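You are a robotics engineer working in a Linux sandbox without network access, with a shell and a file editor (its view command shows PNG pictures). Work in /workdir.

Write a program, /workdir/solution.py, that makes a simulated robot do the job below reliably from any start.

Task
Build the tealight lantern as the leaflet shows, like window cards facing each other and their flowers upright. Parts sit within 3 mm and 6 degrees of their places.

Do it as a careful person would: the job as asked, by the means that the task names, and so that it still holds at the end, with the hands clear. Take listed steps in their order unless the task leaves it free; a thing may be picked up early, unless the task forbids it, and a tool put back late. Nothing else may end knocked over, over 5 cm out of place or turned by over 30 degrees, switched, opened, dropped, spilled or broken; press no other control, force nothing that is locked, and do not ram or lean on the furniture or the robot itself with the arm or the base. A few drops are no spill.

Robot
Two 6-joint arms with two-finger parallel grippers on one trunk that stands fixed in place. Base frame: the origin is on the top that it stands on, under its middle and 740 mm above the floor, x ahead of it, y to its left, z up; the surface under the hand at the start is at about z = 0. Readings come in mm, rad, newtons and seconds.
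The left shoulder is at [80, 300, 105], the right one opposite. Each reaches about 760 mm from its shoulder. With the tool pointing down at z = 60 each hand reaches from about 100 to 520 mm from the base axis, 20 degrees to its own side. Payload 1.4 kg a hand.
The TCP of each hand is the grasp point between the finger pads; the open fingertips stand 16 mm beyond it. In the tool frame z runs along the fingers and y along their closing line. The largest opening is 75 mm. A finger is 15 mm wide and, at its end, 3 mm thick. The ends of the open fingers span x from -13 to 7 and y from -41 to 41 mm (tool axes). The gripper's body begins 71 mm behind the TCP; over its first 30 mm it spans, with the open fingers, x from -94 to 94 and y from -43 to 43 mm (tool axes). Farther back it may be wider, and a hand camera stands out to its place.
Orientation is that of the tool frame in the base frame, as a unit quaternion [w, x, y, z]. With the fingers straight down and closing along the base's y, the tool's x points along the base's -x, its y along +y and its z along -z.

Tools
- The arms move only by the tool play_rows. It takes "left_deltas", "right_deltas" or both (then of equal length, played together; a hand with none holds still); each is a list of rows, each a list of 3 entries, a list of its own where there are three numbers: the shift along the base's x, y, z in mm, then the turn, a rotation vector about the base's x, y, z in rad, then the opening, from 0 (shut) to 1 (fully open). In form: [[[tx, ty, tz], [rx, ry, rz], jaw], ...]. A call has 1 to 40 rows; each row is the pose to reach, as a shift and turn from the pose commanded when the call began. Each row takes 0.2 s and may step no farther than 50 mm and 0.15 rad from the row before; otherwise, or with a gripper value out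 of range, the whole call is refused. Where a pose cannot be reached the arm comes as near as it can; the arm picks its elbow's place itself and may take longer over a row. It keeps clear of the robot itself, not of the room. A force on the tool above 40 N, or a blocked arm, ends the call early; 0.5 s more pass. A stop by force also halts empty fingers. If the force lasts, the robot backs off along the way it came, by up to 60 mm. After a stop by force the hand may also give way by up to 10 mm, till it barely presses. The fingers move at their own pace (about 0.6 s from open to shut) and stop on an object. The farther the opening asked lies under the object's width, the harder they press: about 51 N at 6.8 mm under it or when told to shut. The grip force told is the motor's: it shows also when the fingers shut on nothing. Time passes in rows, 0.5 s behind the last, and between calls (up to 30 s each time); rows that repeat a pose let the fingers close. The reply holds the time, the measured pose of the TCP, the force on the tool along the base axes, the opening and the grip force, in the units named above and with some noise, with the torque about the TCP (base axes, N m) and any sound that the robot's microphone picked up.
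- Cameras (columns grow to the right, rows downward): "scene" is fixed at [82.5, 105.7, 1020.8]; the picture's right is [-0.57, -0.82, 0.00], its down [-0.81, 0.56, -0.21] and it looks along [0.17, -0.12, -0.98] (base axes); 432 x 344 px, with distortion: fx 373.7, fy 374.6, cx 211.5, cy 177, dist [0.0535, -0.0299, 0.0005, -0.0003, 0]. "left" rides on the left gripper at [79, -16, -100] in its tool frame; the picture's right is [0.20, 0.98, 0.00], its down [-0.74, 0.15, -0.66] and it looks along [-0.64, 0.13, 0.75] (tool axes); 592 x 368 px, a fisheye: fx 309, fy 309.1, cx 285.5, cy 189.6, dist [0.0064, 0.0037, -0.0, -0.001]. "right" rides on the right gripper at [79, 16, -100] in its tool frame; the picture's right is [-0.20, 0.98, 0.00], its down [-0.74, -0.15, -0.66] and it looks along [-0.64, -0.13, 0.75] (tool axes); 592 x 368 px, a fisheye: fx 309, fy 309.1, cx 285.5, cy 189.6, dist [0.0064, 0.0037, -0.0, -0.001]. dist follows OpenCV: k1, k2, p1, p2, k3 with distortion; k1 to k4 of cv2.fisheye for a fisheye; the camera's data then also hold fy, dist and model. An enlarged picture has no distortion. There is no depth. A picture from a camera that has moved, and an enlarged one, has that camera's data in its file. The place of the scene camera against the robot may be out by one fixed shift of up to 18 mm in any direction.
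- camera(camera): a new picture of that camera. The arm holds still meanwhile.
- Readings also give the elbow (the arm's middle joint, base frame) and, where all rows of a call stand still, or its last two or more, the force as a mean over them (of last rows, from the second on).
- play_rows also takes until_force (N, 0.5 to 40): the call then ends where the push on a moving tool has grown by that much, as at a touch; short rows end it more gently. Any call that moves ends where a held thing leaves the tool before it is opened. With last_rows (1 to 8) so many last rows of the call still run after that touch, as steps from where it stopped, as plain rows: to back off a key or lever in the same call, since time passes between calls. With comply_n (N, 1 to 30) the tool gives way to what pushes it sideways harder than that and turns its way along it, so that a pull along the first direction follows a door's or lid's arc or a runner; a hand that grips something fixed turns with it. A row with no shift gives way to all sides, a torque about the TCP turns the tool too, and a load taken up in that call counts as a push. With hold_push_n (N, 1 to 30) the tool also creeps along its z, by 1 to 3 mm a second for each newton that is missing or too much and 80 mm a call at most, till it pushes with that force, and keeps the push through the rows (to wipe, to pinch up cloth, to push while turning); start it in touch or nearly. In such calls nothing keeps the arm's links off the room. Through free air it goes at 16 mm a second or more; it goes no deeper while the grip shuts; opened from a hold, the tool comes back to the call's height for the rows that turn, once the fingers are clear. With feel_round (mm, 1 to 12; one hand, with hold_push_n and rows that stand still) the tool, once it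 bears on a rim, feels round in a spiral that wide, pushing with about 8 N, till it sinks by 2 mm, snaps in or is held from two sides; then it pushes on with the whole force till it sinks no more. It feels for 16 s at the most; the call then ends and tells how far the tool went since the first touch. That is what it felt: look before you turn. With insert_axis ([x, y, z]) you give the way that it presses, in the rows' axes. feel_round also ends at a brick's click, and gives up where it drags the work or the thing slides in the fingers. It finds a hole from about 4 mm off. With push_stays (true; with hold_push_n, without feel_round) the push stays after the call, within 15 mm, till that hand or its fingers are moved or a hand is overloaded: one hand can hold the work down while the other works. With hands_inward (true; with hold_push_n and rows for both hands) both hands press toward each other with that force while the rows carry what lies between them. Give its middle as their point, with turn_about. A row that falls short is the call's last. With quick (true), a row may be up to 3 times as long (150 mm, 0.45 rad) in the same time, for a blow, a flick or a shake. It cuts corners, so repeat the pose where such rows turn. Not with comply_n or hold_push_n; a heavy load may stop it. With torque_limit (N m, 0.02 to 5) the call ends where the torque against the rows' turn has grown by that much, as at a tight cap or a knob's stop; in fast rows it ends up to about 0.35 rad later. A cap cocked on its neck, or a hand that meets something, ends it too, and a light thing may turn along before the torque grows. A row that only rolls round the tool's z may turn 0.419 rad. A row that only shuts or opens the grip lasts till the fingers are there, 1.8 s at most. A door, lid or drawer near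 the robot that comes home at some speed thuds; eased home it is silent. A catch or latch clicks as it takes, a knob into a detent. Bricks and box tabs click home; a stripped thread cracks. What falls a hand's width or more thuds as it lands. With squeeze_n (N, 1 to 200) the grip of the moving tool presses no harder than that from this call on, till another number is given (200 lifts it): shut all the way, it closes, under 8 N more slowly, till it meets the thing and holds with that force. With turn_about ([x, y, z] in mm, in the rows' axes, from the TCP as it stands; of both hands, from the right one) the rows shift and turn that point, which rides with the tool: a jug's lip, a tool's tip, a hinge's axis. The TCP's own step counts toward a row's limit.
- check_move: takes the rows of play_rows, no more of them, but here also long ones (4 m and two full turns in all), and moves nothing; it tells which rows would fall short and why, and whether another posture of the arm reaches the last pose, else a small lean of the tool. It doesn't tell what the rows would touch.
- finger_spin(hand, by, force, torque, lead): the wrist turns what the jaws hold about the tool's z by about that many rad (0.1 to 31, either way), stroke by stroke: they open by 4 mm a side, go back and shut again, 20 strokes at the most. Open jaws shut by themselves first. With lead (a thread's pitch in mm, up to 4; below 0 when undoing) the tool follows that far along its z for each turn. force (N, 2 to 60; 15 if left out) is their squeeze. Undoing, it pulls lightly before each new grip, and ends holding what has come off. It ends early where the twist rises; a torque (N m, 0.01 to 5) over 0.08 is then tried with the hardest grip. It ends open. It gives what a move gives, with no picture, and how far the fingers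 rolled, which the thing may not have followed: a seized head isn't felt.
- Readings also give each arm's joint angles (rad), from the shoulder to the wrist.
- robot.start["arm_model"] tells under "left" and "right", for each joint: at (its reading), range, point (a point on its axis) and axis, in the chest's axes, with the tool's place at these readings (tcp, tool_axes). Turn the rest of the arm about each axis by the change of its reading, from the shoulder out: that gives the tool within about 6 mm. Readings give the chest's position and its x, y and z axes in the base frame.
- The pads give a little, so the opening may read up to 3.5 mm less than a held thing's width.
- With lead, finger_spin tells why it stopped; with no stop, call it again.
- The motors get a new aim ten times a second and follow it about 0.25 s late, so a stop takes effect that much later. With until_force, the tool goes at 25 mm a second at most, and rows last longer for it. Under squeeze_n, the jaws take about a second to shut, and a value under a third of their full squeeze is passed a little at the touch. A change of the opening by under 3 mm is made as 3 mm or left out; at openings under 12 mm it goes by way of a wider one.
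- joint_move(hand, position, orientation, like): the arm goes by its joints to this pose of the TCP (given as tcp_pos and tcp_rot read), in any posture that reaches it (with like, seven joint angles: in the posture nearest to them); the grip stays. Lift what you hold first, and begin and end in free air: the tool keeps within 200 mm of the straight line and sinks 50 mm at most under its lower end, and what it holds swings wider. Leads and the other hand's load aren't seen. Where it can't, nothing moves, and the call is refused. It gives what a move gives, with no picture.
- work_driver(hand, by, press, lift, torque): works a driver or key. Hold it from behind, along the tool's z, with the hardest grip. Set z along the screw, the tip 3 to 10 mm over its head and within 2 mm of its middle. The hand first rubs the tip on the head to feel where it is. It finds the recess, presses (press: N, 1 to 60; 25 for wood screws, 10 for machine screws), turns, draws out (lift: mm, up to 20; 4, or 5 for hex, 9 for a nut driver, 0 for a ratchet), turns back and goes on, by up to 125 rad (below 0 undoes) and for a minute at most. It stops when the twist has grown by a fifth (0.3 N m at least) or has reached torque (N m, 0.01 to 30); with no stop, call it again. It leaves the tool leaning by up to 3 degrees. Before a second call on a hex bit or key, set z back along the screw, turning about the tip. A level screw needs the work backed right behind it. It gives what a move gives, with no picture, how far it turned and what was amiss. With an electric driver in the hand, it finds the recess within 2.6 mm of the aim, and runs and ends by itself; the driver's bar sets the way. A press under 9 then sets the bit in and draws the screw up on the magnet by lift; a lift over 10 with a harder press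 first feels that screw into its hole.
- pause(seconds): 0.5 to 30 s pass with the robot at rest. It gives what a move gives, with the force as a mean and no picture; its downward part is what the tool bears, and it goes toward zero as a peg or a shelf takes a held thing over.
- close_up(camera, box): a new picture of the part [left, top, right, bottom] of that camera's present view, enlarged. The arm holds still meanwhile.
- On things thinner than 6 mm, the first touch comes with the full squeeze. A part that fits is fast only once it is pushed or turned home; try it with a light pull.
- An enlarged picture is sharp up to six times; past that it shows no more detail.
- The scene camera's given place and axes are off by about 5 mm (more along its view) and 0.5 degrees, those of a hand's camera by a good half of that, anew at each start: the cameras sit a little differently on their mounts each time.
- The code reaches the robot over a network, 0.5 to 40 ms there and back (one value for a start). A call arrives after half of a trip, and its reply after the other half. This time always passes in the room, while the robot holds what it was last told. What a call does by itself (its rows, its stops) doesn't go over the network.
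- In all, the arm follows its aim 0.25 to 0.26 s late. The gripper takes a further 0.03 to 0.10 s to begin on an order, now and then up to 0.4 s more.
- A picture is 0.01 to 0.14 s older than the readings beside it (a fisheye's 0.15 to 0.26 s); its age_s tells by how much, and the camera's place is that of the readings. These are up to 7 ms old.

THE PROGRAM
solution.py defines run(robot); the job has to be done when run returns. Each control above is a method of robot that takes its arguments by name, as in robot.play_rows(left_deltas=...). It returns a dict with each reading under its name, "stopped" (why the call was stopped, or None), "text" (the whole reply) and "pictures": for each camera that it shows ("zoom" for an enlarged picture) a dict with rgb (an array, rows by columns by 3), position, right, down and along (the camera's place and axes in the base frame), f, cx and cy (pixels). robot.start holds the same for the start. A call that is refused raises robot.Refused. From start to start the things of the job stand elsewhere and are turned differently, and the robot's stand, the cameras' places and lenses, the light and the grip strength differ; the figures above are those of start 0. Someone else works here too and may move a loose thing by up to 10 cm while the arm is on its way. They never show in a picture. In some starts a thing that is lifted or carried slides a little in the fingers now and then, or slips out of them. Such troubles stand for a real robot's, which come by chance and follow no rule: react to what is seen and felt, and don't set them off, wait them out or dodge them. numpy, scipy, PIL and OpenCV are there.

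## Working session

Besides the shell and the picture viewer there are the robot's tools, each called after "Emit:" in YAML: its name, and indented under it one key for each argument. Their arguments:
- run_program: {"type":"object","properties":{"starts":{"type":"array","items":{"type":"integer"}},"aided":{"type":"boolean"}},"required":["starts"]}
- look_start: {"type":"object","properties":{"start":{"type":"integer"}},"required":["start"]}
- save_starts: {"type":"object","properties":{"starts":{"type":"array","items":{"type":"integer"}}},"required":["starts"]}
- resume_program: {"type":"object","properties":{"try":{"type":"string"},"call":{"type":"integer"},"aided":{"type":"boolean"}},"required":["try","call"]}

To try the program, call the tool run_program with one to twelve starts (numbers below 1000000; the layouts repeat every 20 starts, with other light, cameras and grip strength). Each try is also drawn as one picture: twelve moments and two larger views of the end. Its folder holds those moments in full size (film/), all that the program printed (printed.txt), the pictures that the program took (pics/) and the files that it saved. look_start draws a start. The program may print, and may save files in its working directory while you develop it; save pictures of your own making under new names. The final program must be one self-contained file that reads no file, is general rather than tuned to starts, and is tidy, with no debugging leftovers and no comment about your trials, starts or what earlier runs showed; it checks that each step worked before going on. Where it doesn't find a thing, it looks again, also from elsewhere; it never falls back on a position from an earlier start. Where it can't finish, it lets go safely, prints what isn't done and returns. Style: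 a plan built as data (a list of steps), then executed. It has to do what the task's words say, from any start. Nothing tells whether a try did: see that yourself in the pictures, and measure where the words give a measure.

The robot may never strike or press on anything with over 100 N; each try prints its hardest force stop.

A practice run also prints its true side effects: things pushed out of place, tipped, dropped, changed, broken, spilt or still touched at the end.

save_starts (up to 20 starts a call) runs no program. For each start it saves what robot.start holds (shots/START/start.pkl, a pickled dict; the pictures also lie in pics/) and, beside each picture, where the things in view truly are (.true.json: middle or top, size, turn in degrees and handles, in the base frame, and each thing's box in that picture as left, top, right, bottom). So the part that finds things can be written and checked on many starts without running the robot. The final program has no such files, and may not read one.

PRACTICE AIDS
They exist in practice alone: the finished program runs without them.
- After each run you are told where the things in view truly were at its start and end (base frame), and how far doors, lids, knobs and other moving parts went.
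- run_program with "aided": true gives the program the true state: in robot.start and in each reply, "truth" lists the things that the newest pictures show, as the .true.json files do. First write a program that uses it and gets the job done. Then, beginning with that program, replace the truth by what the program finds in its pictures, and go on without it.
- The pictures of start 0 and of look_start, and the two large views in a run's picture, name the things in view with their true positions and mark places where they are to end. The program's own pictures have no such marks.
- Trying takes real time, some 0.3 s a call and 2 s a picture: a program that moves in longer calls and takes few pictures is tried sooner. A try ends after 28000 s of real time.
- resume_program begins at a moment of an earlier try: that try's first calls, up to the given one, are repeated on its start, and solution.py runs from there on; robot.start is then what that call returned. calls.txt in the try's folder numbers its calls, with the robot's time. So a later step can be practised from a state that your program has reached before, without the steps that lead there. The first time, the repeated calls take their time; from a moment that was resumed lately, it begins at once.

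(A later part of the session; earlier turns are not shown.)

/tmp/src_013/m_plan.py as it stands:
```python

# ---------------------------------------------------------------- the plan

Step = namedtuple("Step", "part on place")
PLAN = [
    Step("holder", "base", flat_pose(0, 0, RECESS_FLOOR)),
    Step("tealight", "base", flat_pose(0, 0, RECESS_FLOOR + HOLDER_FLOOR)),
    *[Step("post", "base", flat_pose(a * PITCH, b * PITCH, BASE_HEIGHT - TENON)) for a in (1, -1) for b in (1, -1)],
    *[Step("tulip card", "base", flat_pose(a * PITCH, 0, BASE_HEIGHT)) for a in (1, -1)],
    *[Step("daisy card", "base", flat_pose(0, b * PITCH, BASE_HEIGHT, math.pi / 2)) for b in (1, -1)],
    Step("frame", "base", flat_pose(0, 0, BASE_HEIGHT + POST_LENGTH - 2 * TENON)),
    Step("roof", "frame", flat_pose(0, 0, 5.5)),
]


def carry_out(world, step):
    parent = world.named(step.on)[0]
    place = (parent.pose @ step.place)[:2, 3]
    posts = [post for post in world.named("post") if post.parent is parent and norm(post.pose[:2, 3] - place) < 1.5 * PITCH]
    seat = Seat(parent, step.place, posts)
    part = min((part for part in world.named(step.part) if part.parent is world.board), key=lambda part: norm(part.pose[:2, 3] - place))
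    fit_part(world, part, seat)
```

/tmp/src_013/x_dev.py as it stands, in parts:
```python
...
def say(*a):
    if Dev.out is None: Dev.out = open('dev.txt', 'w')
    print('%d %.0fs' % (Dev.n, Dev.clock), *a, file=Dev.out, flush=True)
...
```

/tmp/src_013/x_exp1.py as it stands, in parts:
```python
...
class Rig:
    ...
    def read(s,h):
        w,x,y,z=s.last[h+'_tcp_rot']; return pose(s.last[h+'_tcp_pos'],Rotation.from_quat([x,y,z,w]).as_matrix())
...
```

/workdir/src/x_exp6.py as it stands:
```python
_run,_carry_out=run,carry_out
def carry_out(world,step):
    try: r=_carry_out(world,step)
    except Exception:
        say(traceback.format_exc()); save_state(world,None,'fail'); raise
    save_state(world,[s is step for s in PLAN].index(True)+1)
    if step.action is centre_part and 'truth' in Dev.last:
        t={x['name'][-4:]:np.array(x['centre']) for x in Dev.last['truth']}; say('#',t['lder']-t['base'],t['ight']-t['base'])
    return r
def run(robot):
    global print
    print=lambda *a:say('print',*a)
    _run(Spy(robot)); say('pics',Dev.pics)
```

```bash
cd /workdir && wc -l src/*.py && cat src/l_steps.py src/m_plan.py
```

```text
   137 src/a_geom.py
   119 src/b_shapes.py
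    68 src/c_kit.py
   164 src/d_belief.py
   215 src/e_sight.py
   157 src/f_arm.py
   115 src/g_world.py
   132 src/h_route.py
   157 src/i_find.py
   141 src/j_pick.py
   182 src/k_place.py
   103 src/l_steps.py
    72 src/m_plan.py
    60 src/x_dev.py
    63 src/x_exp1.py
    42 src/x_exp2.py
    33 src/x_exp3.py
     5 src/x_exp4.py
    18 src/x_exp5.py
    13 src/x_exp6.py
    16 src/x_exp7.py
    15 src/x_exp8.py
    31 src/x_exp9.py
    27 src/x_rig.py
  2085 total

# ---------------------------------------------------------------- steps that check themselves

TOLERANCE = 3.0


def views_of(world, part, seat, eyes):
    """Hands whose cameras see a seat: first those that do now, then one that goes to other places."""
    yield eyes
    for arm in view_after_view(world, apply(seat.pose, part.shape.beads[:, :3]), 2):
        world.look(arm)
        yield [arm]


def sits_in(world, part, seat, eyes):
    """Whether a part is seen to sit in a seat."""
    play = ENTRIES[part.name].play
    for arms in views_of(world, part, seat, eyes):
        part.put(seat.parent, seat.local, play, play)
        seat.parent.error.loosen(seat.parent.play * (play is ROOMY))
        look_close(world, arms, part, seat, 0)
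        offset = offset_from(part, seat)
        say('done', part.name, offset * MR, part.share)
        if is_seen(part) and norm(offset[:3]) < TOLERANCE + 0.5 * (play is ROOMY) and norm(offset[3:]) < 5 * DEG:
            return True
    return False


def trace(world, part, seat, eyes):
    """Find a part that is not in its seat: askew on it, back where it came from, or elsewhere on the table."""
    askew = np.array([3, 3, 4, 0.05, 0.05, 0.05])
    part.put(seat.parent, shifted(seat.local, 4 * Z), askew, askew / 3)
    look_close(world, world.arms, part, seat, 0)
    if is_seen(part) or part.home.parent is world.board and sits_in(world, part, part.home, eyes):
        return
    if part not in world.movable:
        part.known = False
        raise Lost(f"a {part.name} has fallen over")
    find_loose(world, part)


def fit_part(world, name, seat):
    """Put a part in its seat, going on with one that has been taken before, and see that it sits there."""
    parts = [part for part in world.named(name) if not part.placed]
    try:
        arm = world.carrier or pick_up(world, [part for part in parts if part.home] or parts, seat)
        part = arm.held
        eyes = put_in(world, arm, seat)
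    except Slipped:
        say('  ! slipped')
        part, eyes = world.carrier.held, [world.carrier]
        let_go(world.carrier)
    if not sits_in(world, part, seat, eyes):
        trace(world, part, seat, eyes)
        behind_rim = ENTRIES[name].rim and part.parent is seat.parent
        if not behind_rim:
            raise Trouble(f"the {name} does not sit in its place")
    part.placed = True
    return part


def worst_offset(part, seat):
    """How far a part lies from its seat or from the middle of what it stands in, whichever is more."""
    return max(norm(offset_from(part, seat)[:3]), norm(part.local[:2, 3]))


def stroke(world, part, seat):
    """Draw a part towards the middle with the fingertips, which come down on its top at a slant."""
    def miss():
        return ((seat.pose + part.parent.pose) / 2 - part.pose)[:3, 3] * (1, 1, 0)

    def move_and_look(goal, pace):
        arm.slide(goal, pace, free=False)
        for body in (part, part.parent):
            body.error.loosen(np.array([0.7, 0.7, 0, 0, 0, 0]))
        look_close(world, [arm], part, seat, 0)

    grasp = choose_grasp(world, [part], seat)
    hover_over(world, grasp)
    arm, way, goal = grasp.arm, unit(miss()), grasp_pose(grasp)
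    depth = apply(part.pose, part.shape.high * Z)[2] - apply(goal, arm.gripper.shape.corners)[:, 2].min()
    goal, arm.jaw = shifted(goal, (depth + 2.5) * Z - 3 * way), 13
    move_and_look(shifted(goal, 12 * Z), 4)
    for count in range(12):
        move_and_look(goal, 1)
        say('    stroke', (goal - arm.tool.pose)[:3, 3], miss())
        if worst_offset(part, seat) < 1.7 or miss() @ way < 0.3:
            break
        goal = shifted(goal, unit(miss()) - 0.5 * Z * (count < 7))
    arm.play([arm.at_ease] * 2)
    move_and_look(shifted(arm.tool.pose, HOLDS[part.name].rise_to * Z), 3)


def centre_part(world, name, seat):
    """Bring a part that has come to lie far out in a roomy seat nearer to the middle."""
    part = world.named(name)[0]
    for enough in np.linspace(2.1, 2.6, 6):
        say('centre', np.array([worst_offset(part, seat)]), offset_from(part, seat)[:3], part.parent.local[:2, 3])
        if worst_offset(part, seat) < enough:
            break
        stroke(world, part, seat)
    return part


# ---------------------------------------------------------------- the plan

Step = namedtuple("Step", "action part on place")
PLAN = [
    Step(fit_part, "holder", "base", flat_pose(0, 0, RECESS_FLOOR)),
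    Step(fit_part, "tealight", "holder", flat_pose(0, 0, HOLDER_FLOOR)),
    Step(centre_part, "tealight", "base", flat_pose(0, 0, RECESS_FLOOR + HOLDER_FLOOR)),
    *[Step(fit_part, "post", "base", flat_pose(a * PITCH, b * PITCH, BASE_HEIGHT - TENON)) for a in (1, -1) for b in (1, -1)],
    *[Step(fit_part, "tulip card", "base", flat_pose(a * PITCH, 0, BASE_HEIGHT)) for a in (1, -1)],
    *[Step(fit_part, "daisy card", "base", flat_pose(0, b * PITCH, BASE_HEIGHT, math.pi / 2)) for b in (1, -1)],
    Step(fit_part, "frame", "base", flat_pose(0, 0, BASE_HEIGHT + POST_LENGTH - 2 * TENON)),
    Step(fit_part, "roof", "frame", flat_pose(0, 0, 5.5)),
]


def seat_for(world, step):
    parent = world.named(step.on)[0]
    place = (parent.pose @ step.place)[:2, 3]
    posts = [post for post in world.named("post") if post.parent is parent and norm(post.pose[:2, 3] - place) < 1.5 * PITCH]
    return Seat(parent, step.place, posts)


def carry_out(world, step):
    """Do a step, backing off and trying again after a setback. Gives how far the part is then seen from its place."""
    seat = seat_for(world, step)
    for tries_left in range(5, -1, -1):
        try:
            return norm(offset_from(step.action(world, step.part, seat), seat)[:3])
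        except Trouble as trouble:
            say('  ! setback', trouble)
            if isinstance(trouble, Lost) or not tries_left:
                raise
        for arm in world.arms:
            with contextlib.suppress(Trouble):
                rise_clear(arm)


def put_back(arm):
    if arm.held:
        put_in(arm.world, arm, arm.held.home)


def set_down(arm):
    """Lower what a hand holds till it meets whatever is under it, and let go."""
    if arm.held:
        path = [arm.tool.joints] + arm.line(shifted(arm.tool.pose, -Z * arm.held.pose[2, 3]))[1::2]
        gaps = clearance(arm, path, arm.opening, arm.load, obstacles(arm.world))
        with contextlib.suppress(Trouble):
            arm.follow(path[1:np.argmin(np.maximum(gaps, -1)) + 1], free=False)
        let_go(arm)


def withdraw(world):
    """Put down what is still in the fingers and take both hands clear."""
    for move, arm in itertools.product((put_back, set_down, rise_clear, park), world.arms):
        with contextlib.suppress(Trouble):
            move(arm)


def run(robot):
    world, steps = World(robot), list(PLAN)
    try:
        survey(world)
        while steps:
            distance = carry_out(world, steps[0])
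            step = steps.pop(0)
            print(f"{step.part}: {distance:.1f} mm from its place on the {step.on}")
        print("The lantern is built.")
    except (Trouble, np.linalg.LinAlgError) as trouble:
        print(f"Stopped: {trouble}. Not in place: {', '.join(step.part for step in steps if step.action is fit_part)}.")
    withdraw(world)
```

```bash
cd /workdir && python3 - <<'E'
s=open('src/x_exp6.py').read()
s=s.replace("    global print\n    print=lambda *a:say('print',*a)\n","")
open('src/x_exp6.py','w').write(s)
E
tools/build.sh src/x_dev.py src/x_exp6.py src/x_exp9.py; cat tools/build.sh; python3 -m py_compile solution.py; cat src/f_arm.py src/g_world.py src/h_route.py
```

```text
1864 solution.py
#!/bin/bash
# build.sh [extra files]
cd /workdir; cat src/[a-w]_*.py "$@" > solution.py; python -m py_compile solution.py && wc -l solution.py

# ---------------------------------------------------------------- an arm

SHOULDER = np.eye(6)[1]


class Trouble(Exception):
    """A step did not work."""


class Slipped(Trouble):
    """A part is no longer in the fingers."""


class Lost(Trouble):
    """A part is nowhere to be found upright, so that it is no use to try again."""


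def between(start, end, count):
    return [start + (end - start) * (i + 1) / count for i in range(count)]


class Arm:
    """One arm with its gripper and camera. Its joints stick, so their aims lead them by a lag that is learnt on the way.

    FRICTION and DROOP add to that lag for each N m on a joint."""

    JITTER = (0.05, 0.05, 0.05, 7e-4, 7e-4, 3e-4)
    TAP_GAIN = 0.38
    FRICTION = np.array([0, 2.1, 2.1, 7, 0, 0]) * 1e-3
    DROOP = np.array([0, 0.45, 0.7, 0, 0, 0]) * 1e-3

    def __init__(self, world, side):
        start, belief = world.robot.start, world.belief
        self.world, self.side = world, side
        self.chain = Chain(start["arm_model"][side], pose(start["chest position"], np.transpose(start["chest axes"])))
        self.aim = np.array(start[side + "_joint angles"])[self.chain.used]
        self.commanded = self.chain.forward(self.aim)
        self.tool = Tool(belief, self.chain)
        self.lens = Picture(start["pictures"][side])
        self.mount = Link(belief, self.tool, inverse(self.commanded) @ self.lens.place, [2.2] * 3 + [0.005] * 3)
        self.camera = Link(belief, self.mount, np.eye(4), self.JITTER)
        self.gripper = Body(belief, side + " gripper", None)
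        self.gripper.put(self.tool, np.eye(4), (0.5, 0.3, 0.5, 0.006, 0.01, 0.006))
        self.lag = {sign: np.array([6, 4.5, 6, 9, 12.5, 11]) * 1e-3 for sign in (1, -1)}
        self.breakaway = {sign: np.array([0, 0, 0, 3, 6, 5]) * 1e-3 for sign in self.lag}
        self.opening = self.jaw = FULL_OPENING
        self.driven, self.held = np.zeros(6), None
        self.note(start)

    def note(self, reply):
        read = np.array(reply[self.side + "_joint angles"])[self.chain.used]
        change = read - self.tool.read
        moved = np.where(self.driven, self.driven, np.sign(change) * (np.abs(change) > 1.5e-3))
        if moved.any():
            self.tool.set_reading(np.where(moved, read, self.tool.read), moved)
        self.driven = np.zeros(6)
        self.opening = reply[self.side + "_opening"]
        self.gripper.shape = gripper_shape(round(self.opening * 2) / 2)

    def spheres(self, joints, opening, load=None):
        """Spheres (x, y, z, radius) that fill the arm at these joint angles, with those of a load in the tool's frame."""
        T, points, _ = self.chain.frames(joints)
        eye = self.mount.pivot[:3, 3]
        stalk = [(*eye + (4, 0, -6), 23)] + [(*point, 14) for point in np.linspace((0, 0, -128), eye + (-20, 0, -20), 4)]
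        riding = np.vstack([gripper_spheres(round(opening)), stalk] + ([] if load is None else [load]))
        links = np.vstack([np.linspace(a, b, n, endpoint=False) for a, b, n in zip(points, points[1:], (1, 7, 7, 2, 2))])
        centres = apply(self.tool.stand.pose, np.vstack([apply(T, riding[:, :3]), links[2:]]))
        return np.c_[centres, np.r_[riding[:, 3], np.full(len(links) - 2, 44)]]

    @property
    def load(self):
        return None if self.held is None else np.c_[apply(self.held.local, self.held.shape.beads[:, :3]), self.held.shape.beads[:, 3]]

    def lead(self, way, load):
        return np.where(way > 0, self.lag[1], -self.lag[-1]) + way * self.FRICTION * np.abs(load) - self.DROOP * load

    def jump(self, T):
        """Go by the joints to a pose as the robot reads it; afterwards the commanded pose is known exactly."""
        x, y, z, w = Rotation.from_matrix(T[:3, :3]).as_quat()
        self.world.call("joint_move", hand=self.side, position=T[:3, 3].tolist(), orientation=[w, x, y, z])
        self.commanded, self.aim = T, self.chain.solve(T, self.tool.read, -1.0)

    def play(self, aims, way=np.zeros(6), **options):
        """Send one row for each of the joints' aims, more where a row would be too long. Tells whether all were played."""
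        poses, last = [self.commanded], self.aim
        for aim in aims:
            step = difference(self.chain.forward(aim), poses[-1])
            poses += [self.chain.forward(q) for q in between(last, aim, int(max(norm(step[:3]) / 46, norm(step[3:]) / 0.14)) + 1)]
            last = aim
        for first in range(1, len(poses), 40):
            steps = [difference(T, self.commanded) for T in poses[first:first + 40]]
            rows = [[step[:3].tolist(), step[3:].tolist(), self.jaw / FULL_OPENING] for step in steps]
            self.driven = way
            reply = self.world.call("play_rows", **{self.side + "_deltas": rows}, **options)
            if reply["stopped"] or any("out of reach" in key for key in reply):
                self.jump(self.chain.forward(self.at_ease))
                self.check_grip()
                return False
            self.commanded = poses[first + len(steps) - 1]
        self.aim = last
        self.check_grip()
        return True

    def check_grip(self):
        if self.held and self.opening < max(HOLDS[self.held.name].width - 6, 0.5):
            raise Slipped(f"the {self.held.name} is not in the fingers")

    def follow(self, path, free=True, **options):
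        """Take the joints through true angles, one row each. In free air, learn from where they come to rest."""
        aims, way, reached = [self.aim], np.zeros(6), self.tool.joints
        for joints in path:
            go = np.sign(joints - reached) * (np.abs(joints - reached) > 1e-3)
            way, reached = np.where(go, go, way), np.where(go, joints, reached)
            aims.append(np.where(go, self.tool.reading_for(joints, way) + self.lead(way, self.tool.load_at(joints)), aims[-1]))
        done = self.play(aims[1:] + aims[-1:] * 2, way, **options)
        short = np.clip(way * (self.aim - self.lead(way, self.tool.load) - self.tool.read), -0.008, 0.008)
        for sign in self.lag if done and free else ():
            self.lag[sign] = np.clip(self.lag[sign] + 0.4 * short * (way == sign), -0.004, 0.022)
        return done

    def line(self, goal):
        """Joint angles along the straight way of the tool to a true pose, about 2 mm apart, as far as the arm reaches."""
        start, path = self.tool.pose, [self.tool.joints]
        step = difference(goal, start)
        for part in between(0 * step, step, int(max(norm(step[:3]) / 2, norm(step[3:]) / 0.01)) + 1):
            joints = self.tool.solve(nudged(start, part), path[-1], -0.1)
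            if joints is None:
                break
            path.append(joints)
        return path[1:]

    def slide(self, goal, pace=3, **options):
        """Move the tool straight to a true pose; a pace of 1 is 10 mm a second."""
        return self.follow(self.line(goal)[::-pace][::-1], **options)

    @property
    def at_ease(self):
        """The aims under which the joints stay where they are with no strain."""
        return self.tool.read + (self.lag[1] - self.lag[-1]) / 2 - self.DROOP * self.tool.load

    def tap(self, change):
        """Turn joints by a few thousandths of a radian each, with one short pull."""
        way = np.sign(change)
        pull = self.lead(way, self.tool.load) + np.where(way > 0, self.breakaway[1], -self.breakaway[-1]) + change / self.TAP_GAIN
        self.play([np.where(way, self.tool.read + pull, self.at_ease), self.at_ease, self.at_ease], way)
        say('    pull', pull[3:] * way[3:] ** 2 * 1e3, self.lead(way, self.tool.load)[3:] * 1e3, self.side)

    def learn_tap(self, wanted, achieved):
        for sign, breakaway in self.breakaway.items():
            breakaway += np.clip(0.5 * sign * (wanted - achieved) / self.TAP_GAIN, -0.003, 0.003) * (wanted * sign > 0)
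            breakaway.clip(-0.012, 0.018, out=breakaway)

    def set_jaw(self, opening, rows=1, **options):
        self.jaw = float(np.clip(opening, 0, FULL_OPENING))
        self.play([self.aim] * rows, **options)


# ---------------------------------------------------------------- the things on the table, and looking at them

LYING = np.array([1, 1, 0.03, 4e-4, 4e-4, 0.015])
TURNS = {"holder": 0, "tealight": 0, "base": 4, "post": 4, "frame": 4, "roof": 4, "tulip card": 2, "daisy card": 2}


class World:
    def __init__(self, robot):
        self.robot, self.belief = robot, Belief()
        self.arms = [Arm(self, side) for side in HANDS]
        self.bodies = []
        self.base, self.board = self.add("base"), self.add("board")
        self.movable = [self.base] + [self.add(name) for name in ("holder", "tealight", "frame", "roof")]
        self.room, self.leaflet = self.add("room", ROOM), self.add("leaflet", LEAFLET)
        self.room.put(self.belief, np.eye(4))

    def add(self, name, shape=None):
        self.bodies.append(Body(self.belief, name, shape or SHAPES[name]))
        return self.bodies[-1]

    def named(self, name):
        return [body for body in self.bodies if body.name == name]

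    @property
    def loose(self):
        """The parts that lie about with nothing on them, so that someone else may move them."""
        return [body for body in self.movable if not body.known
                or body.parent is self.board and all(other.parent is not body for other in self.bodies if other.known)]

    @property
    def carrier(self):
        return next((arm for arm in self.arms if arm.held), None)

    def other(self, arm):
        return self.arms[arm is self.arms[0]]

    def call(self, control, **arguments):
        try:
            reply = getattr(self.robot, control)(**arguments)
        except self.robot.Refused as refusal:
            raise Trouble(f"a move was refused ({refusal})") from refusal
        for arm in self.arms:
            arm.note(reply)
        return reply

    def scene(self, *without):
        return [(body.shape, body.pose) for body in [arm.gripper for arm in self.arms] + self.bodies
                if body.known and body not in without]

    def snap(self, arm, points=None):
        """A picture by the hand's camera: all it sees, or an enlargement round some points."""
        if points is None:
            return Picture(self.robot.camera(camera=arm.side)["pictures"][arm.side])
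        size = arm.lens.size
        pixels = np.clip(arm.lens.project(apply(inverse(arm.camera.pose), points)), 0, size)
        width = int(np.clip(np.ptp(pixels, axis=0).max() + 24, 100, size.min()))
        left, top = (int(v) for v in np.clip((pixels.min(0) + pixels.max(0) - width) / 2, 0, size - width))
        return Picture(self.robot.close_up(camera=arm.side, box=[left, top, left + width, top + width])["pictures"]["zoom"])

    def is_shaded(self, body):
        """Whether a hand is so near a part that its faces may show in other shades than usual."""
        hands = apply(inverse(body.pose), [arm.tool.pose[:3, 3] for arm in self.arms])
        return body.name in TURNS and body.shape.bounds.distance(hands).min() < 50

    def match(self, arm, picture, body, play=0.0):
        T = body.pose
        slack = body.jacobian(T[:3, 3])[:, body.error.index] * play
        doubt = self.belief.doubt(body, arm.camera, T[:3, 3]) + slack @ slack.T
        return match_shape(picture, arm.camera.pose, body.shape, T, doubt, self.scene(body), 0.45 * self.is_shaded(body))

    def fit(self, arm, picture, body, thorough=False):
        """Find a body in a picture near where it is expected; thorough also tries farther off, in case it has moved."""
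        best, slack = self.match(arm, picture, body), 0.0
        for play in (body.play, 3 * body.play) if thorough and best and body.play.any() else ():
            wider = self.match(arm, picture, body, play)
            if wider and wider.share > max(best.share + 0.04, 0.55) and wider.score > best.score + 4:
                best, slack = wider, play
            if best.share > 0.7:
                break
        body.share = best.share if best else None
        if best and best.share > (0.45 if thorough or not body.play.any() else 0.62):
            body.error.loosen(slack)
            self.belief.learn(body, arm.camera, best.pose, best.information, best.pull)

    def observe(self, arm, picture, focus=()):
        arm.camera.error.forget(arm.JITTER)
        anchors = [self.base, self.board]
        for body in [arm.gripper] * (arm.held is None and picture.fisheye is not None) + anchors + [
                body for body in self.bodies if body not in anchors and len(body.shape.edges)]:
            if body.known:
                self.fit(arm, picture, body, body in focus)

    def look(self, arm, focus=(), points=None):
        picture = self.snap(arm, points)
        self.observe(arm, picture, focus)
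        return picture

    def spot(self, arm, picture, body, floor, reach):
        """The pose at which a picture shows a body lying within reach of the pose floor, or None."""
        camera, matches = arm.camera.pose, []
        backdrop = [(Shape(self.board.shape.solids[0]), shifted(floor, -Z * BOARD_TOP))]
        others = self.scene(body) + ([] if self.board.known else backdrop)
        turns = np.arange(-45, 45, 6) * DEG if TURNS[body.name] else [0.0]
        for T in likely_places(picture, camera, body.shape, floor, reach, turns, backdrop):
            middle = apply(T, body.shape.middle)
            if any(shape.bounds.distance(apply(inverse(place), [middle]))[0] < 5 for shape, place in others
                   if shape in SHAPES.values() and shape is not self.board.shape):
                continue
            sigma = np.array([4, 4, 3, 0.05, 0.05, 0.06 * bool(TURNS[body.name])])
            ray = np.r_[unit(middle - camera[:3, 3]), 0, 0, 0]
            depth = ray @ self.belief.doubt(arm.camera, self.board if self.board.known else self.belief, middle) @ ray
            matches.append(match_shape(picture, camera, body.shape, T, np.diag(sigma ** 2) + 4 * depth * np.outer(ray, ray), others))
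        return max((m for m in matches if m and m.share > 0.6 and m.score > 20), key=lambda m: m.share * m.score, default=None)


# ---------------------------------------------------------------- getting about

LEVERS = np.array([350, 350, 300, 220, 180, 90.0])
SAFE_GAP = 16.0


def sphere_gaps(spheres, others):
    return (cdist(spheres[:, :3], others[:, :3]) - others[:, 3]).min(1) - spheres[:, 3]


def clearance(arm, path, opening, load, scene, keep_off=None):
    """For each posture of a path, the least gap to a scene, to the arm's own upper part and to the spheres keep_off."""
    postures = [arm.spheres(joints, opening, load) for joints in path]
    spheres = np.vstack(postures)
    gaps = np.min([shape.distance(apply(inverse(T), spheres[:, :3])) for shape, T in scene], axis=0) - spheres[:, 3]
    if keep_off is not None:
        gaps = np.minimum(gaps, sphere_gaps(spheres, keep_off) - 42)
    column = [(*arm.chain.points[0][:2], z, 50) for z in (30, 90)]
    own = [sphere_gaps(posture[:-17], np.vstack([posture[-17:-11], column])).min() + 10 for posture in postures]
    return np.minimum(gaps.reshape(len(path), -1).min(1), own)


def obstacles(world, *without):
    """What stands still, and a fence at either side beyond which the room is unknown."""
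    moving = [arm.gripper for arm in world.arms] + [arm.held for arm in world.arms]
    return world.scene(*without, *moving) + [(FENCE, np.eye(4))]


def occupied(arm):
    return arm.spheres(arm.tool.joints, arm.opening, arm.load)


def steps_between(start, end, length):
    return between(start, end, int(norm((end - start) * LEVERS) / length) + 1)


def route(arm, goal):
    """Corners of a free way in joint space, found on a road map that grows, and makes do with less room, round by round."""
    start, chance = arm.tool.joints, np.random.default_rng(0)
    gaps = functools.partial(clearance, arm, opening=max(arm.opening, arm.jaw), load=arm.load, scene=obstacles(arm.world),
                             keep_off=occupied(arm.world.other(arm)))
    nodes, lacks, end_gaps = [start, goal], {}, gaps([start, goal])

    def lack(a, b):
        """The share of the wanted room that is missing on the way between two nodes."""
        if (a, b) not in lacks:
            path = np.array(steps_between(nodes[a], nodes[b], 12))
            wanted = np.minimum((end_gaps - 3 + 0.05 * cdist(path * LEVERS, np.array(nodes[:2]) * LEVERS)).min(1), SAFE_GAP)
            lacks[a, b] = lacks[b, a] = ((wanted - gaps(path)) / np.maximum(wanted, 4)).max()
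        return lacks[a, b]

    more = [end - SHOULDER * lift for end in (start, (start + goal) / 2, goal) for lift in (0.05, 0.12, 0.25, 0.4)]
    for scatter, bearable in ((0.08, 0.1), (0.15, 0.1), (0.25, 0.2), (0.1, 0.3), (0.35, 0.4), (0.5, 0.5), (0, 0.6)):
        nodes += [node for node in more if arm.chain.slack(node - arm.tool.offset.value) > 0.01 and gaps([node])[0] > SAFE_GAP + 2]
        costs = cdist(np.array(nodes) * LEVERS, np.array(nodes) * LEVERS) + 15
        for _ in range(100):
            for pair in (pair for pair, share in lacks.items() if share > bearable):
                costs[pair] = np.inf
            previous, way = dijkstra(costs, indices=1, return_predecessors=True)[1], [0]
            while previous[way[-1]] >= 0:
                way.append(previous[way[-1]])
            if len(way) == 1:
                break
            if all(lack(a, b) <= bearable for a, b in zip(way, way[1:])):
                return [nodes[i] for i in way]
        more = [start + np.clip(chance.uniform(-0.3, 1.3), 0, 1) * (goal - start) + scatter * chance.standard_normal(6) for _ in range(30)]
    raise Trouble(f"no free way for the {arm.side} arm")


def travel(arm, goal):
    """Take the arm through free air to true joint angles."""
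    if goal is None:
        raise Trouble(f"the {arm.side} arm cannot reach that far")
    if norm((goal - arm.tool.joints) * LEVERS) < 3:
        return
    corners, path = route(arm, goal), []
    for start, end in zip(corners, corners[1:]):
        path += steps_between(start, end, 28) + [end]
    if not arm.follow(path):
        raise Trouble(f"the {arm.side} arm was stopped on its way")


def rise_clear(arm):
    """Lift a hand straight up till it is clear of everything, with what it holds."""
    path = [arm.tool.joints] + arm.line(shifted(arm.tool.pose, Z * 130))[2::3]
    gaps = clearance(arm, path, arm.opening, arm.load, obstacles(arm.world))
    arm.follow(path[1:np.argmax(np.minimum(gaps, 8)) + 1], free=False)


def resting_pose(arm):
    x, y, _ = arm.chain.points[0]
    return tool_pose((x + 280, y + np.sign(y) * 30, 215), 0, 25 * DEG)


def park(arm, keep_off=None):
    """Take an arm to its resting pose, swung outward if it would be near the spheres keep_off."""
    shoulder = pose(arm.chain.points[0])
    for swing in np.sign(shoulder[1, 3]) * np.array([0, 0.3, 0.6]):
        joints = arm.tool.solve(shoulder @ flat_pose(0, 0, 0, swing) @ inverse(shoulder) @ resting_pose(arm))
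        if keep_off is None or sphere_gaps(arm.spheres(joints, FULL_OPENING), keep_off).min() > 65:
            break
    travel(arm, joints)


def vantages(arm, points, distances, prefer=lambda way: 0.0, keep_off=None, scene=None):
    """True joint angles from which the hand's camera sees some points well, the best first."""
    world, middle, found = arm.world, np.mean(points, axis=0), []
    scene = world.scene(arm.gripper) if scene is None else scene
    keep_off = occupied(world.other(arm)) if keep_off is None else keep_off
    solid, mount = obstacles(world), arm.mount.local
    for heading, lean, aside, distance in itertools.product(range(-160, 161, 20), (5, 20, 35, 50), (20, 32), distances):
        way = tool_pose((0, 0, 0), heading * DEG, (lean + aside) * DEG)[:3, 2]
        T = tool_pose(middle - distance * way, heading * DEG, lean * DEG) @ pose(-mount[:3, 3])
        joints = arm.tool.solve(T, margin=0.06) if T[2, 3] > 100 else None
        if joints is not None and clearance(arm, [joints], FULL_OPENING, None, solid, keep_off)[0] > SAFE_GAP + 4:
            eye = (T @ mount)[:3, 3]
            depth = cast(scene + [(gripper_shape(FULL_OPENING), T)], eye, unit(points - eye))[0]
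            seen = (depth > np.linalg.norm(points - eye, axis=1) - 2) & arm.lens.holds(arm.lens.project(apply(inverse(T @ mount), points)))
            found.append((seen.mean() + prefer(way) - distance / 1000 - norm((joints - arm.tool.joints) * LEVERS) / 4000, joints))
    return [joints for _, joints in sorted(found, key=lambda entry: -entry[0])]


def travel_to_any(arm, postures):
    """Take an empty hand to one of the best postures. Tells whether it got to one."""
    arm.jaw = FULL_OPENING
    for joints in postures[:12:4]:
        with contextlib.suppress(Trouble):
            travel(arm, joints)
            return True
    return False
```

```bash
cd /workdir && cat src/i_find.py src/j_pick.py src/k_place.py
```

```text
# ---------------------------------------------------------------- finding the things

SEEN = 0.55


def is_seen(body):
    return body.known and (body.share or 0) > SEEN


def overviews(arm):
    """Postures high over everything that look down towards the middle of the table."""
    x, y, _ = arm.chain.points[0]
    side = np.sign(y)
    for ahead, inward, heading in ((150, 80, 55), (230, 0, 60), (120, 140, 35), (150, 150, 70)):
        postures = (arm.tool.solve(tool_pose((x + ahead, y - side * inward, 200), -side * heading * DEG, lean * DEG), margin=0.03)
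                    for lean in range(10, 45, 3))
        yield from itertools.islice((joints for joints in postures if joints is not None), 1)


def find_base(world, arm):
    """Find the base from afar, which also tells how far off this arm's readings are."""
    for joints in overviews(arm):
        arm.follow(steps_between(arm.tool.joints, joints, 35))
        picture = world.snap(arm)
        world.fit(arm, picture, arm.gripper)
        found = world.spot(arm, picture, world.base, pose((300, 0, BOARD_TOP)), (160, 260))
        if found:
            if not world.base.known:
                lay_out(world, flat_pose(*found.pose[:2, 3], BOARD_TOP, wrap(yaw_of(found.pose), math.pi / 2)))
            learn_match(world, arm, world.base, found)
            world.observe(arm, picture)
            return picture
    raise Lost("the base is not to be seen")


def lay_out(world, base):
    """Expect the board round the base, and a post or a card in each of its stands."""
    world.board.put(world.belief, base @ inverse(BASE_ON_BOARD), (30, 30, 0.01, 1e-5, 1e-5, 0.1))
    world.base.put(world.board, BASE_ON_BOARD, LYING, LYING)
    world.leaflet.put(world.board, np.eye(4))
    for name, stands, play in (("post", POST_STANDS, (0.3, 0.3, 0.1, 0.01, 0.01, 0.03)),
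                               ("card", CARD_STANDS, (0.5, 0.7, 0.1, 0.002, 0.05, 0.01))):
        for place in stands:
            world.add(name).put(world.board, flat_pose(*place, STAND_FLOOR), play, play)


def learn_match(world, arm, body, found):
    """Take in a match, whichever of the body's like sides it has turned forward."""
    turn = yaw_of(inverse(found.pose) @ body.pose)
    turn -= wrap(turn, 2 * math.pi / TURNS[body.name]) if TURNS[body.name] else 0
    world.belief.learn(body, arm.camera, found.pose @ flat_pose(0, 0, 0, turn), found.information, found.pull)
    body.share = found.share


def spot_loose(world, arm, picture, body):
    """Search a picture for a loose part, on and round the board."""
    found = world.spot(arm, picture, body, world.board.pose @ pose(Z * BOARD_TOP), (220, 470))
    if not found:
        return False
    local = inverse(world.board.pose) @ found.pose
    local = flat_pose(*local[:2, 3], BOARD_TOP, yaw_of(local))
    play = 2 * LYING * (1, 1, 1, 1, 1, bool(TURNS[body.name]))
    if (np.abs(local[:2, 3]) > world.board.shape.high[:2] - 8).any():
        play = play + (0, 0, 2, 0.05, 0.05, 0)
    body.put(world.board, local, 3 * play, play)
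    learn_match(world, arm, body, found)
    return True


def search_picture(world, arm, picture, focus=()):
    """Search a wide picture for the loose parts that are not yet found or not where they were."""
    sort_cards(world, arm, picture)
    for body in world.loose:
        if not body.known or body.share is not None and body.share < (SEEN if body in focus else 0.3):
            spot_loose(world, arm, picture, body)


def look_round(world, arm, focus=()):
    search_picture(world, arm, world.look(arm, focus), focus)


def go_to_see(world, points, distances, prefer=lambda way: 0.0):
    """Bring a free hand to where its camera sees some points. Gives the arm, or None if neither can."""
    for arm in sorted(world.arms, key=lambda arm: norm(arm.chain.points[0] - points.mean(0))):
        if arm.held:
            continue
        if not world.carrier:
            park(world.other(arm))
        if travel_to_any(arm, vantages(arm, points, distances, prefer) or vantages(arm, points, (170, 380), prefer)):
            return arm
    return None


def view_after_view(world, points, count, prefer=lambda way: 0.0):
    """Bring a camera to see some points, each time from another side. Yields the arm."""
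    ways = []
    for _ in range(count):
        arm = go_to_see(world, points, (220, 280), lambda way: prefer(way) - max((way @ old for old in ways), default=0))
        if arm:
            ways.append(unit(points.mean(0) - arm.camera.pose[:3, 3]))
            yield arm


def find_loose(world, body):
    """Look for a loose part from one place after another, first round where it was last."""
    places = [(x, y, BOARD_TOP) for x in (90, -70) for y in (0, 290, -290, 140, -140)]
    if body.known:
        last = apply(inverse(world.board.pose), body.pose[:3, 3]) * (1, 1, 0) + Z * BOARD_TOP
        places = sorted([last] + places, key=lambda place: norm(place - last))
    body.known = False
    for place in places:
        arm = go_to_see(world, apply(world.board.pose, place + rectangle(110, 110, 20)), (260, 320))
        if arm:
            look_round(world, arm)
        if body.known:
            return
    raise Lost(f"the {body.name} is not to be seen")


def sort_cards(world, arm, picture):
    """Tell by their colour which of the cards in a picture are tulips and which are daisies; there are two of each."""
    for card in world.named("card"):
        shares = {}
        for name in CARDS:
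            card.shape = SHAPES[name]
            found = world.match(arm, picture, card, card.play)
            shares[name] = found.share if found else 0.0
        worse, better = sorted(CARDS, key=shares.get)
        card.shape = SHAPES[better]
        if shares[better] > max(0.75, shares[worse] + 0.3):
            card.name = better
    for name, other in (CARDS, CARDS[::-1]):
        for card in world.named("card") if len(world.named(other)) == 2 else ():
            card.name, card.shape = name, SHAPES[name]


def find_card(world, card):
    points = apply(card.pose, [(0, y, z) for y in (-35, 0, 35) for z in (40, CARD_HEIGHT)])
    for arm in view_after_view(world, points, 3, lambda way: min(abs(way[0]), 0.5)):
        look_round(world, arm)
        if card.name in CARDS:
            return
    raise Trouble("the window cards cannot be told apart")


def survey(world):
    for arm in world.arms:
        arm.jump(resting_pose(arm))
    for arm in world.arms:
        search_picture(world, arm, find_base(world, arm))
    while world.named("card"):
        find_card(world, world.named("card")[0])
    for body in world.loose:
        if not body.known:
            find_loose(world, body)


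# ---------------------------------------------------------------- picking a part up

# How a part is held: its width, the opening beforehand, the points on it (each with the tool's heading) that come to lie
# at the point pad of the tool, the leans to try, and how far the hand goes straight up from its old and its new place.
Hold = namedtuple("Hold", "width opening spots pad leans rise_from rise_to")
CARD_HOLD = Hold(2, 34, [((0, y, 85), 90) for y in (6, 14)], (0, 0, 7), range(15, 56, 5), 34, 122)
HOLDS = {
    "holder": Hold(50, 70, [((0, 0, 17), 0)], (0, 0, 8), (0, 10, 20, 30), 70, 45),
    "tealight": Hold(37.5, 56, [((0, 0, 14), 0)], (1, 0, 14), (0, 10, 20, 30), 70, 45),
    "post": Hold(16, 38, [((0, 0, 97), 0)], (-1, 0, 5), range(15, 41, 5), 46, 44),
    "tulip card": CARD_HOLD,
    "daisy card": CARD_HOLD,
    "frame": Hold(21, 42, [((0, y, 8), 0) for y in (-41.5, 41.5)], (0.5, 0, 10), range(0, 36, 5), 70, 35),
    "roof": Hold(22, 50, [((0, 0, 49), 0)], (0, 0, 9), range(10, 41, 5), 55, 35),
}
Grasp = namedtuple("Grasp", "merit part arm grip turn_from turn_to")


def like_turns(part):
    count = TURNS[part.name] or 18
    return [flat_pose(0, 0, 0, 2 * math.pi * i / count) for i in range(count)]


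def stance(part):
    """The pose of a part once the fingers have shut on it: they right a card that leans in its stand."""
    T = part.pose
    return flat_pose(*T[:3, 3], yaw_of(T)) if part.name in CARDS else T


def site_merit(arm, T, rise, opening, scene):
    """How freely the hand can go straight up from a pose: below zero if it touches something, None if out of reach."""
    path = [None]
    for height in (rise, rise / 2, rise / 4, 0):
        path.append(arm.tool.solve(shifted(T, Z * height), path[-1], 0.035))
        if path[-1] is None:
            return None
    gap = clearance(arm, path[1:], opening, None, scene).min()
    slack = min(arm.chain.slack(joints - arm.tool.offset.value) for joints in path[1:])
    return min(gap, 5 + gap / 5, 9) + 20 * min(slack - 0.12, 0) - norm(T[:2, 3] - arm.chain.points[0][:2]) / 150 + 2


def best_turn(arm, part, place, grip, rise, opening, scene):
    merits = [(site_merit(arm, place @ turn @ grip, rise, opening, scene), turn) for turn in like_turns(part)]
    return max((entry for entry in merits if entry[0] is not None), key=lambda entry: entry[0], default=(None, None))


def grasps(world, part, seat):
    """The arms and grips that suit both the place where a part is and the place where it goes."""
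    hold, distance = HOLDS[part.name], norm((seat.pose - part.pose)[:2, 3])
    scene = obstacles(world, part, world.board, part.parent)
    scene_there = obstacles(world, part, world.board, world.base, seat.parent)
    headings = range(0, 90, 15) if part.name == "roof" else [0]
    for arm, (spot, heading), extra, lean in itertools.product(world.arms, hold.spots, headings, hold.leans):
        grip = tool_pose(spot, (heading + extra) * DEG, lean * DEG) @ pose(-np.array(hold.pad))
        there, turn_to = best_turn(arm, part, seat.pose, grip, hold.rise_to, hold.width + 12, scene_there)
        if there is not None:
            here, turn_from = best_turn(arm, part, stance(part), grip, hold.rise_from, hold.opening, scene)
            if here is not None:
                yield Grasp(here + there + min(here, there) - lean / 8 - distance / 20, part, arm, grip, turn_from, turn_to)


def choose_grasp(world, parts, seat):
    found = [grasp for part in parts for grasp in grasps(world, part, seat)]
    if not found:
        raise Trouble(f"the {parts[0].name} is out of reach")
    return max(found, key=lambda grasp: grasp.merit)


def grasp_pose(grasp, height=0.0):
    return shifted(stance(grasp.part) @ grasp.turn_from @ grasp.grip, Z * height)


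def hover_over(world, grasp):
    """Bring the open hand over a part and look. Tells whether the part is still about where it was."""
    arm, part, hold, before = grasp.arm, grasp.part, HOLDS[grasp.part.name], stance(grasp.part)
    postures = [arm.tool.solve(grasp_pose(grasp, hold.rise_from))]
    postures.append(arm.tool.solve(grasp_pose(grasp), postures[0]))
    park(world.other(arm), np.vstack([arm.spheres(joints, hold.opening) for joints in postures]))
    arm.jaw = hold.opening
    travel(arm, postures[0])
    look_round(world, arm, [part])
    change = difference(stance(part), before)
    return is_seen(part) and norm(change[:3]) < 6 and norm(change[3:]) < 0.1


def close_in(world, grasp):
    """Lower the open fingers round a part, looking on the way. Tells whether the part stayed."""
    arm, part, hold = grasp.arm, grasp.part, HOLDS[grasp.part.name]
    for height, pace in ((0.45 * hold.rise_from, 5), (0.7, 3), *[(0.2, 1)] * 6):
        arm.slide(grasp_pose(grasp, height), pace)
        world.look(arm, [part])
        if not is_seen(part):
            return False
        error = apply(inverse(arm.tool.pose) @ grasp_pose(grasp), hold.pad) - hold.pad
        say('  close', height, error)
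        if (np.abs(error) < (2.5, 1.5, min(1.5, (FINGER[-1, 0] - hold.pad[2]) / 2))).all():
            break
    return True


def reach_for(world, parts, seat):
    """Put the open fingers round one of some like parts. Gives the grasp."""
    for _ in range(5):
        grasp = choose_grasp(world, parts, seat)
        say('grasp', grasp.part.name, grasp.arm.side, 'merit %.1f lean %.0f' % (grasp.merit, 180 - tilt_of(grasp.grip) / DEG))
        if hover_over(world, grasp):
            if close_in(world, grasp):
                return grasp
            grasp.arm.slide(grasp_pose(grasp, HOLDS[grasp.part.name].rise_from))
        if not is_seen(grasp.part) and grasp.part in world.loose:
            find_loose(world, grasp.part)
    raise Trouble(f"the {parts[0].name} does not stay in its place")


def take_hold(grasp):
    """Note that a part now rides in the fingers, which square it between them. Its axes become those of its seat."""
    arm, part = grasp.arm, grasp.part
    pad = pose(HOLDS[part.name].pad)
    off = difference(inverse(arm.tool.pose @ pad) @ grasp_pose(grasp) @ pad, np.eye(4)) * (1, 0, 1, 0, 1, 0)
    local = pad @ nudged(np.eye(4), off) @ inverse(grasp.turn_to @ grasp.grip @ pad)
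    part.put(arm.tool, local, (0.8, 0.5, 0.8, 0.02, 0.03, 0.02), (2, 0.3, 2, 0.015, 0.04, 0.015), pad)
    arm.held = part


def pick_up(world, parts, seat):
    """Take one of some like parts with a grip that suits its seat, and lift it. Gives the arm."""
    grasp = reach_for(world, parts, seat)
    arm, part, hold = grasp.arm, grasp.part, HOLDS[grasp.part.name]
    part.home = Seat(part.parent, part.local)
    arm.aim = arm.at_ease
    arm.set_jaw(0, 4)
    take_hold(grasp)
    say('  opening', arm.opening, Dev.reply[arm.side + '_grasp_force'])
    arm.check_grip()
    if not arm.slide(shifted(arm.tool.pose, Z * (hold.rise_from if part.home.parent is world.board else hold.rise_to)), 2):
        raise Trouble(f"the {arm.side} arm was stopped as it lifted the {part.name}")
    world.look(arm, [part])
    say('  held', part.error.value * MR, arm.opening, part.share)
    return arm


# ---------------------------------------------------------------- putting a part in its place

class Seat(namedtuple("Seat", "parent local posts", defaults=[()])):
    """A part's place on another part, with the posts that lead it there."""

    @property
    def pose(self):
        return self.parent.pose @ self.local

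    def gate(self, height):
        """The pose in which the part passes a height on its way in, as the posts really stand."""
        T = shifted(self.pose, Z * height)
        if not self.posts:
            return T
        tops = np.array([apply(inverse(T) @ post.pose, Z * (POST_LENGTH - TENON))[:2] for post in self.posts])
        x, y = np.round(tops.T / PITCH) * PITCH
        return T @ flat_pose(*tops.mean(0), 0, (x @ tops[:, 1] - y @ tops[:, 0]) / (x @ x + y @ y))


# How a part goes in: the heights over its seat at which it has to find its way, each with the misses allowed there (x and y
# in the seat's axes, yaw); its play in the seat; and the height of a rim that the fingers cannot pass.
Entry = namedtuple("Entry", "gates play rim", defaults=[None])
SNUG, ROOMY = (0.7, 0.7, 0.5, 0.01, 0.01, 0.02), (1.3, 1.3, 0.2, 0.004, 0.004, 0)
CARD_ENTRY = Entry([(108, (1.5, 0.4, 0.02)), (96, (0.4, 1.0, 0.006))], SNUG)
ENTRIES = {
    "holder": Entry([(3, (0.7, 0.7, 1))], ROOMY),
    "tealight": Entry([(26 - HOLDER_FLOOR, (0.9, 0.9, 1))], ROOMY, rim=26 - HOLDER_FLOOR),
    "post": Entry([(TENON, (0.35, 0.35, 0.025))], SNUG),
    "tulip card": CARD_ENTRY,
    "daisy card": CARD_ENTRY,
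    "frame": Entry([(TENON - 1, (0.45, 0.45, 0.006))], SNUG),
    "roof": Entry([(7, (0.6, 0.6, 0.012))], SNUG),
}


def key_points(part, seat, height):
    """The points, on a part's way in, where it first meets what takes it."""
    foot = part.shape.corners[part.shape.corners[:, 2] < part.shape.low[2] + 0.1]
    return apply(seat.pose, foot + Z * height)


def offset_from(part, seat):
    """Where a part is against its seat, in the seat's axes."""
    return difference(inverse(seat.pose) @ part.pose, np.eye(4))


def look_close(world, arms, part, seat, height):
    points = key_points(part, seat, height)
    points = np.vstack([points + shift for shift in 25 * np.vstack([np.eye(3), -np.eye(3)])] + [apply(part.pose, part.shape.corners)])
    for arm in arms:
        world.look(arm, [part, part.parent, seat.parent, *seat.posts], points)
        say('    off', offset_from(part, seat) * MR, 'sd', np.sqrt(np.diag(world.belief.doubt(part, seat.parent, part.pose[:3, 3]))) * MR)


def carry(arm, goal, pace=1, **options):
    """Move what a hand holds straight to a pose."""
    arm.slide(goal @ inverse(arm.held.local), pace, **options)


def wrist_change(arm, point, error, turn_weight):
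    """The turns of the three wrist joints that best undo an error (a step about a point) in x, y and yaw."""
    weights = np.array([1, 1, 0.03, 5, 5, turn_weight])
    J = arm.tool.motion(point)[:, 3:] * weights[:, None]
    return np.r_[0, 0, 0, np.linalg.solve(J.T @ J + 25 * np.eye(3), J.T @ (error * weights))]


def sinking(arm):
    """The step of a held part, and the turn of the shoulder, for each millimetre that the shoulder alone lowers it."""
    step = arm.tool.motion(arm.held.pose[:3, 3])[:, 1]
    return step / -step[2], SHOULDER / -step[2]


def sink(arm, depth):
    arm.follow(between(arm.tool.joints, arm.tool.joints + sinking(arm)[1] * depth, 4), free=False)


def aim_at(world, arm, eyes, seat, height, allowed):
    """Hold a part just over a gate, and turn the wrist till lowering the shoulder will take it through. Gives the gap."""
    part, wanted = arm.held, None
    for count in range(24):
        look_close(world, eyes if count % 5 == 0 else eyes[:1], part, seat, height)
        if wanted is not None:
            arm.learn_tap(wanted, arm.tool.joints - before)
            say('    tap', wanted[3:] * 1e3, (arm.tool.joints - before) * 1e3)
        before, wanted = arm.tool.joints, None
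        error, down = difference(seat.gate(height), part.pose), sinking(arm)[0]
        gap, miss = -error[2], error + down * error[2]
        local = np.r_[(miss[:3] @ seat.pose[:3, :3])[:2], miss[5]]
        say('  aim gap %.1f' % gap, local * (1, 1, 1e3), miss[3:5] * 1e3)
        if not 0.6 < gap < 7.5 or norm(miss[:2]) > 3.5 or norm(miss[3:5]) > 0.035:
            carry(arm, shifted(seat.gate(height), -4 * down[:3]))
        elif (np.abs(local) < allowed * max(1, count / 12)).all():
            return gap
        else:
            change = wrist_change(arm, part.pose[:3, 3], miss, min(allowed[:2]) / allowed[2])
            wanted = np.where(np.abs(change) > 4e-4, np.clip(change, -0.012, 0.012), 0)
            arm.tap(wanted)
    raise Trouble(f"the {part.name} does not come to lie over its place")


def watch(world, arm, seat):
    """Put the other hand where its camera sees the held part go in from the side. Gives the hands that see it."""
    other, part = world.other(arm), arm.held
    height = ENTRIES[part.name].gates[0][0]
    poses = [shifted(seat.pose, Z * rise) @ inverse(part.local) for rise in (height, 0, HOLDS[part.name].rise_to)]
    postures = [arm.tool.joints] + [arm.tool.solve(T, arm.tool.joints, -1) for T in poses]
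    keep_off = np.vstack([arm.spheres(joints, arm.opening, arm.load) for joints in postures if joints is not None])
    points = key_points(part, seat, height + 2)
    own = unit(points.mean(0) - (poses[0] @ arm.mount.local)[:3, 3])
    scene = obstacles(world) + [(arm.gripper.shape, poses[0])]
    places = vantages(other, points, (250, 310, 380), lambda way: 0.6 * min(norm(np.cross(way, own)), 0.85), keep_off, scene)
    if not travel_to_any(other, places):
        return [arm]
    world.look(other, [part])
    return [arm, other]


def pass_gates(world, arm, seat):
    """Lead the held part through its gates. Gives the hands that watched."""
    part, entry, eyes = arm.held, ENTRIES[arm.held.name], [arm]
    for height, allowed in entry.gates:
        for attempt in range(5):
            if len(eyes) == 1 and (entry.play is SNUG or attempt > 1):
                eyes = watch(world, arm, seat)
            if attempt or not 2 < offset_from(part, seat)[2] - height < 7.5:
                carry(arm, seat.gate(height + 5), 2)
            gap = aim_at(world, arm, eyes, seat, height, np.multiply(allowed, 0.7 if attempt else 1))
            sink(arm, gap + 5 + attempt)
            look_close(world, [arm], part, seat, height)
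            say('  sunk', height - offset_from(part, seat)[2], Dev.reply[arm.side + '_wrist_force'])
            if offset_from(part, seat)[2] < height - 1.5:
                break
        else:
            raise Trouble(f"the {part.name} does not go in")
    return eyes


def lower_home(world, arm, seat):
    """Lower the held part from its last gate till it sits, or till the fingers are at the rim."""
    part, entry = arm.held, ENTRIES[arm.held.name]
    if entry.rim:
        lowest = entry.rim + 2.5 - apply(inverse(part.local), arm.gripper.shape.corners)[:, 2].min()
        sink(arm, aim_at(world, arm, [arm], seat, lowest, np.array(entry.gates[-1][1])))
        return
    for press in (2, 5, 9):
        if offset_from(part, seat)[2] < 1.2:
            break
        carry(arm, shifted(seat.pose, -press * Z), 1 if entry.gates[-1][0] < 30 else 2, free=False)
        look_close(world, [arm], part, seat, 0)
    say('  down', offset_from(part, seat) * MR, Dev.reply[arm.side + '_wrist_force'])
    if offset_from(part, seat)[2] > 2.5:
        raise Trouble(f"the {part.name} does not go home")


def let_go(arm):
    """Open the fingers and lift them off. Over a rim they open just enough, and shut again so as not to catch in it."""
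    part, hold = arm.held, HOLDS[arm.held.name]
    arm.held, part.known = None, False
    arm.play([arm.at_ease] * 2)
    for more in (3, -4) if ENTRIES[part.name].rim else (12,):
        arm.set_jaw(hold.width + more, 2)
    arm.slide(shifted(arm.tool.pose, Z * min(hold.rise_from, hold.rise_to)), 3)


def put_in(world, arm, seat):
    """Take the held part to a seat, lead it in and let go. Gives the hands that watched."""
    part, hold = arm.held, HOLDS[arm.held.name]
    for _ in range(3):
        travel(arm, arm.tool.solve(shifted(seat.pose, Z * hold.rise_to) @ inverse(part.local), margin=-0.03))
        look_close(world, [arm], part, seat, ENTRIES[part.name].gates[0][0])
        say('  held', part.error.value * MR, arm.opening, part.share)
        if seat.parent not in world.loose or is_seen(seat.parent):
            break
        find_loose(world, seat.parent)
        park(world.other(arm))
    eyes = pass_gates(world, arm, seat)
    lower_home(world, arm, seat)
    say('  held', part.error.value * MR, arm.opening, part.share)
    let_go(arm)
    return eyes
```

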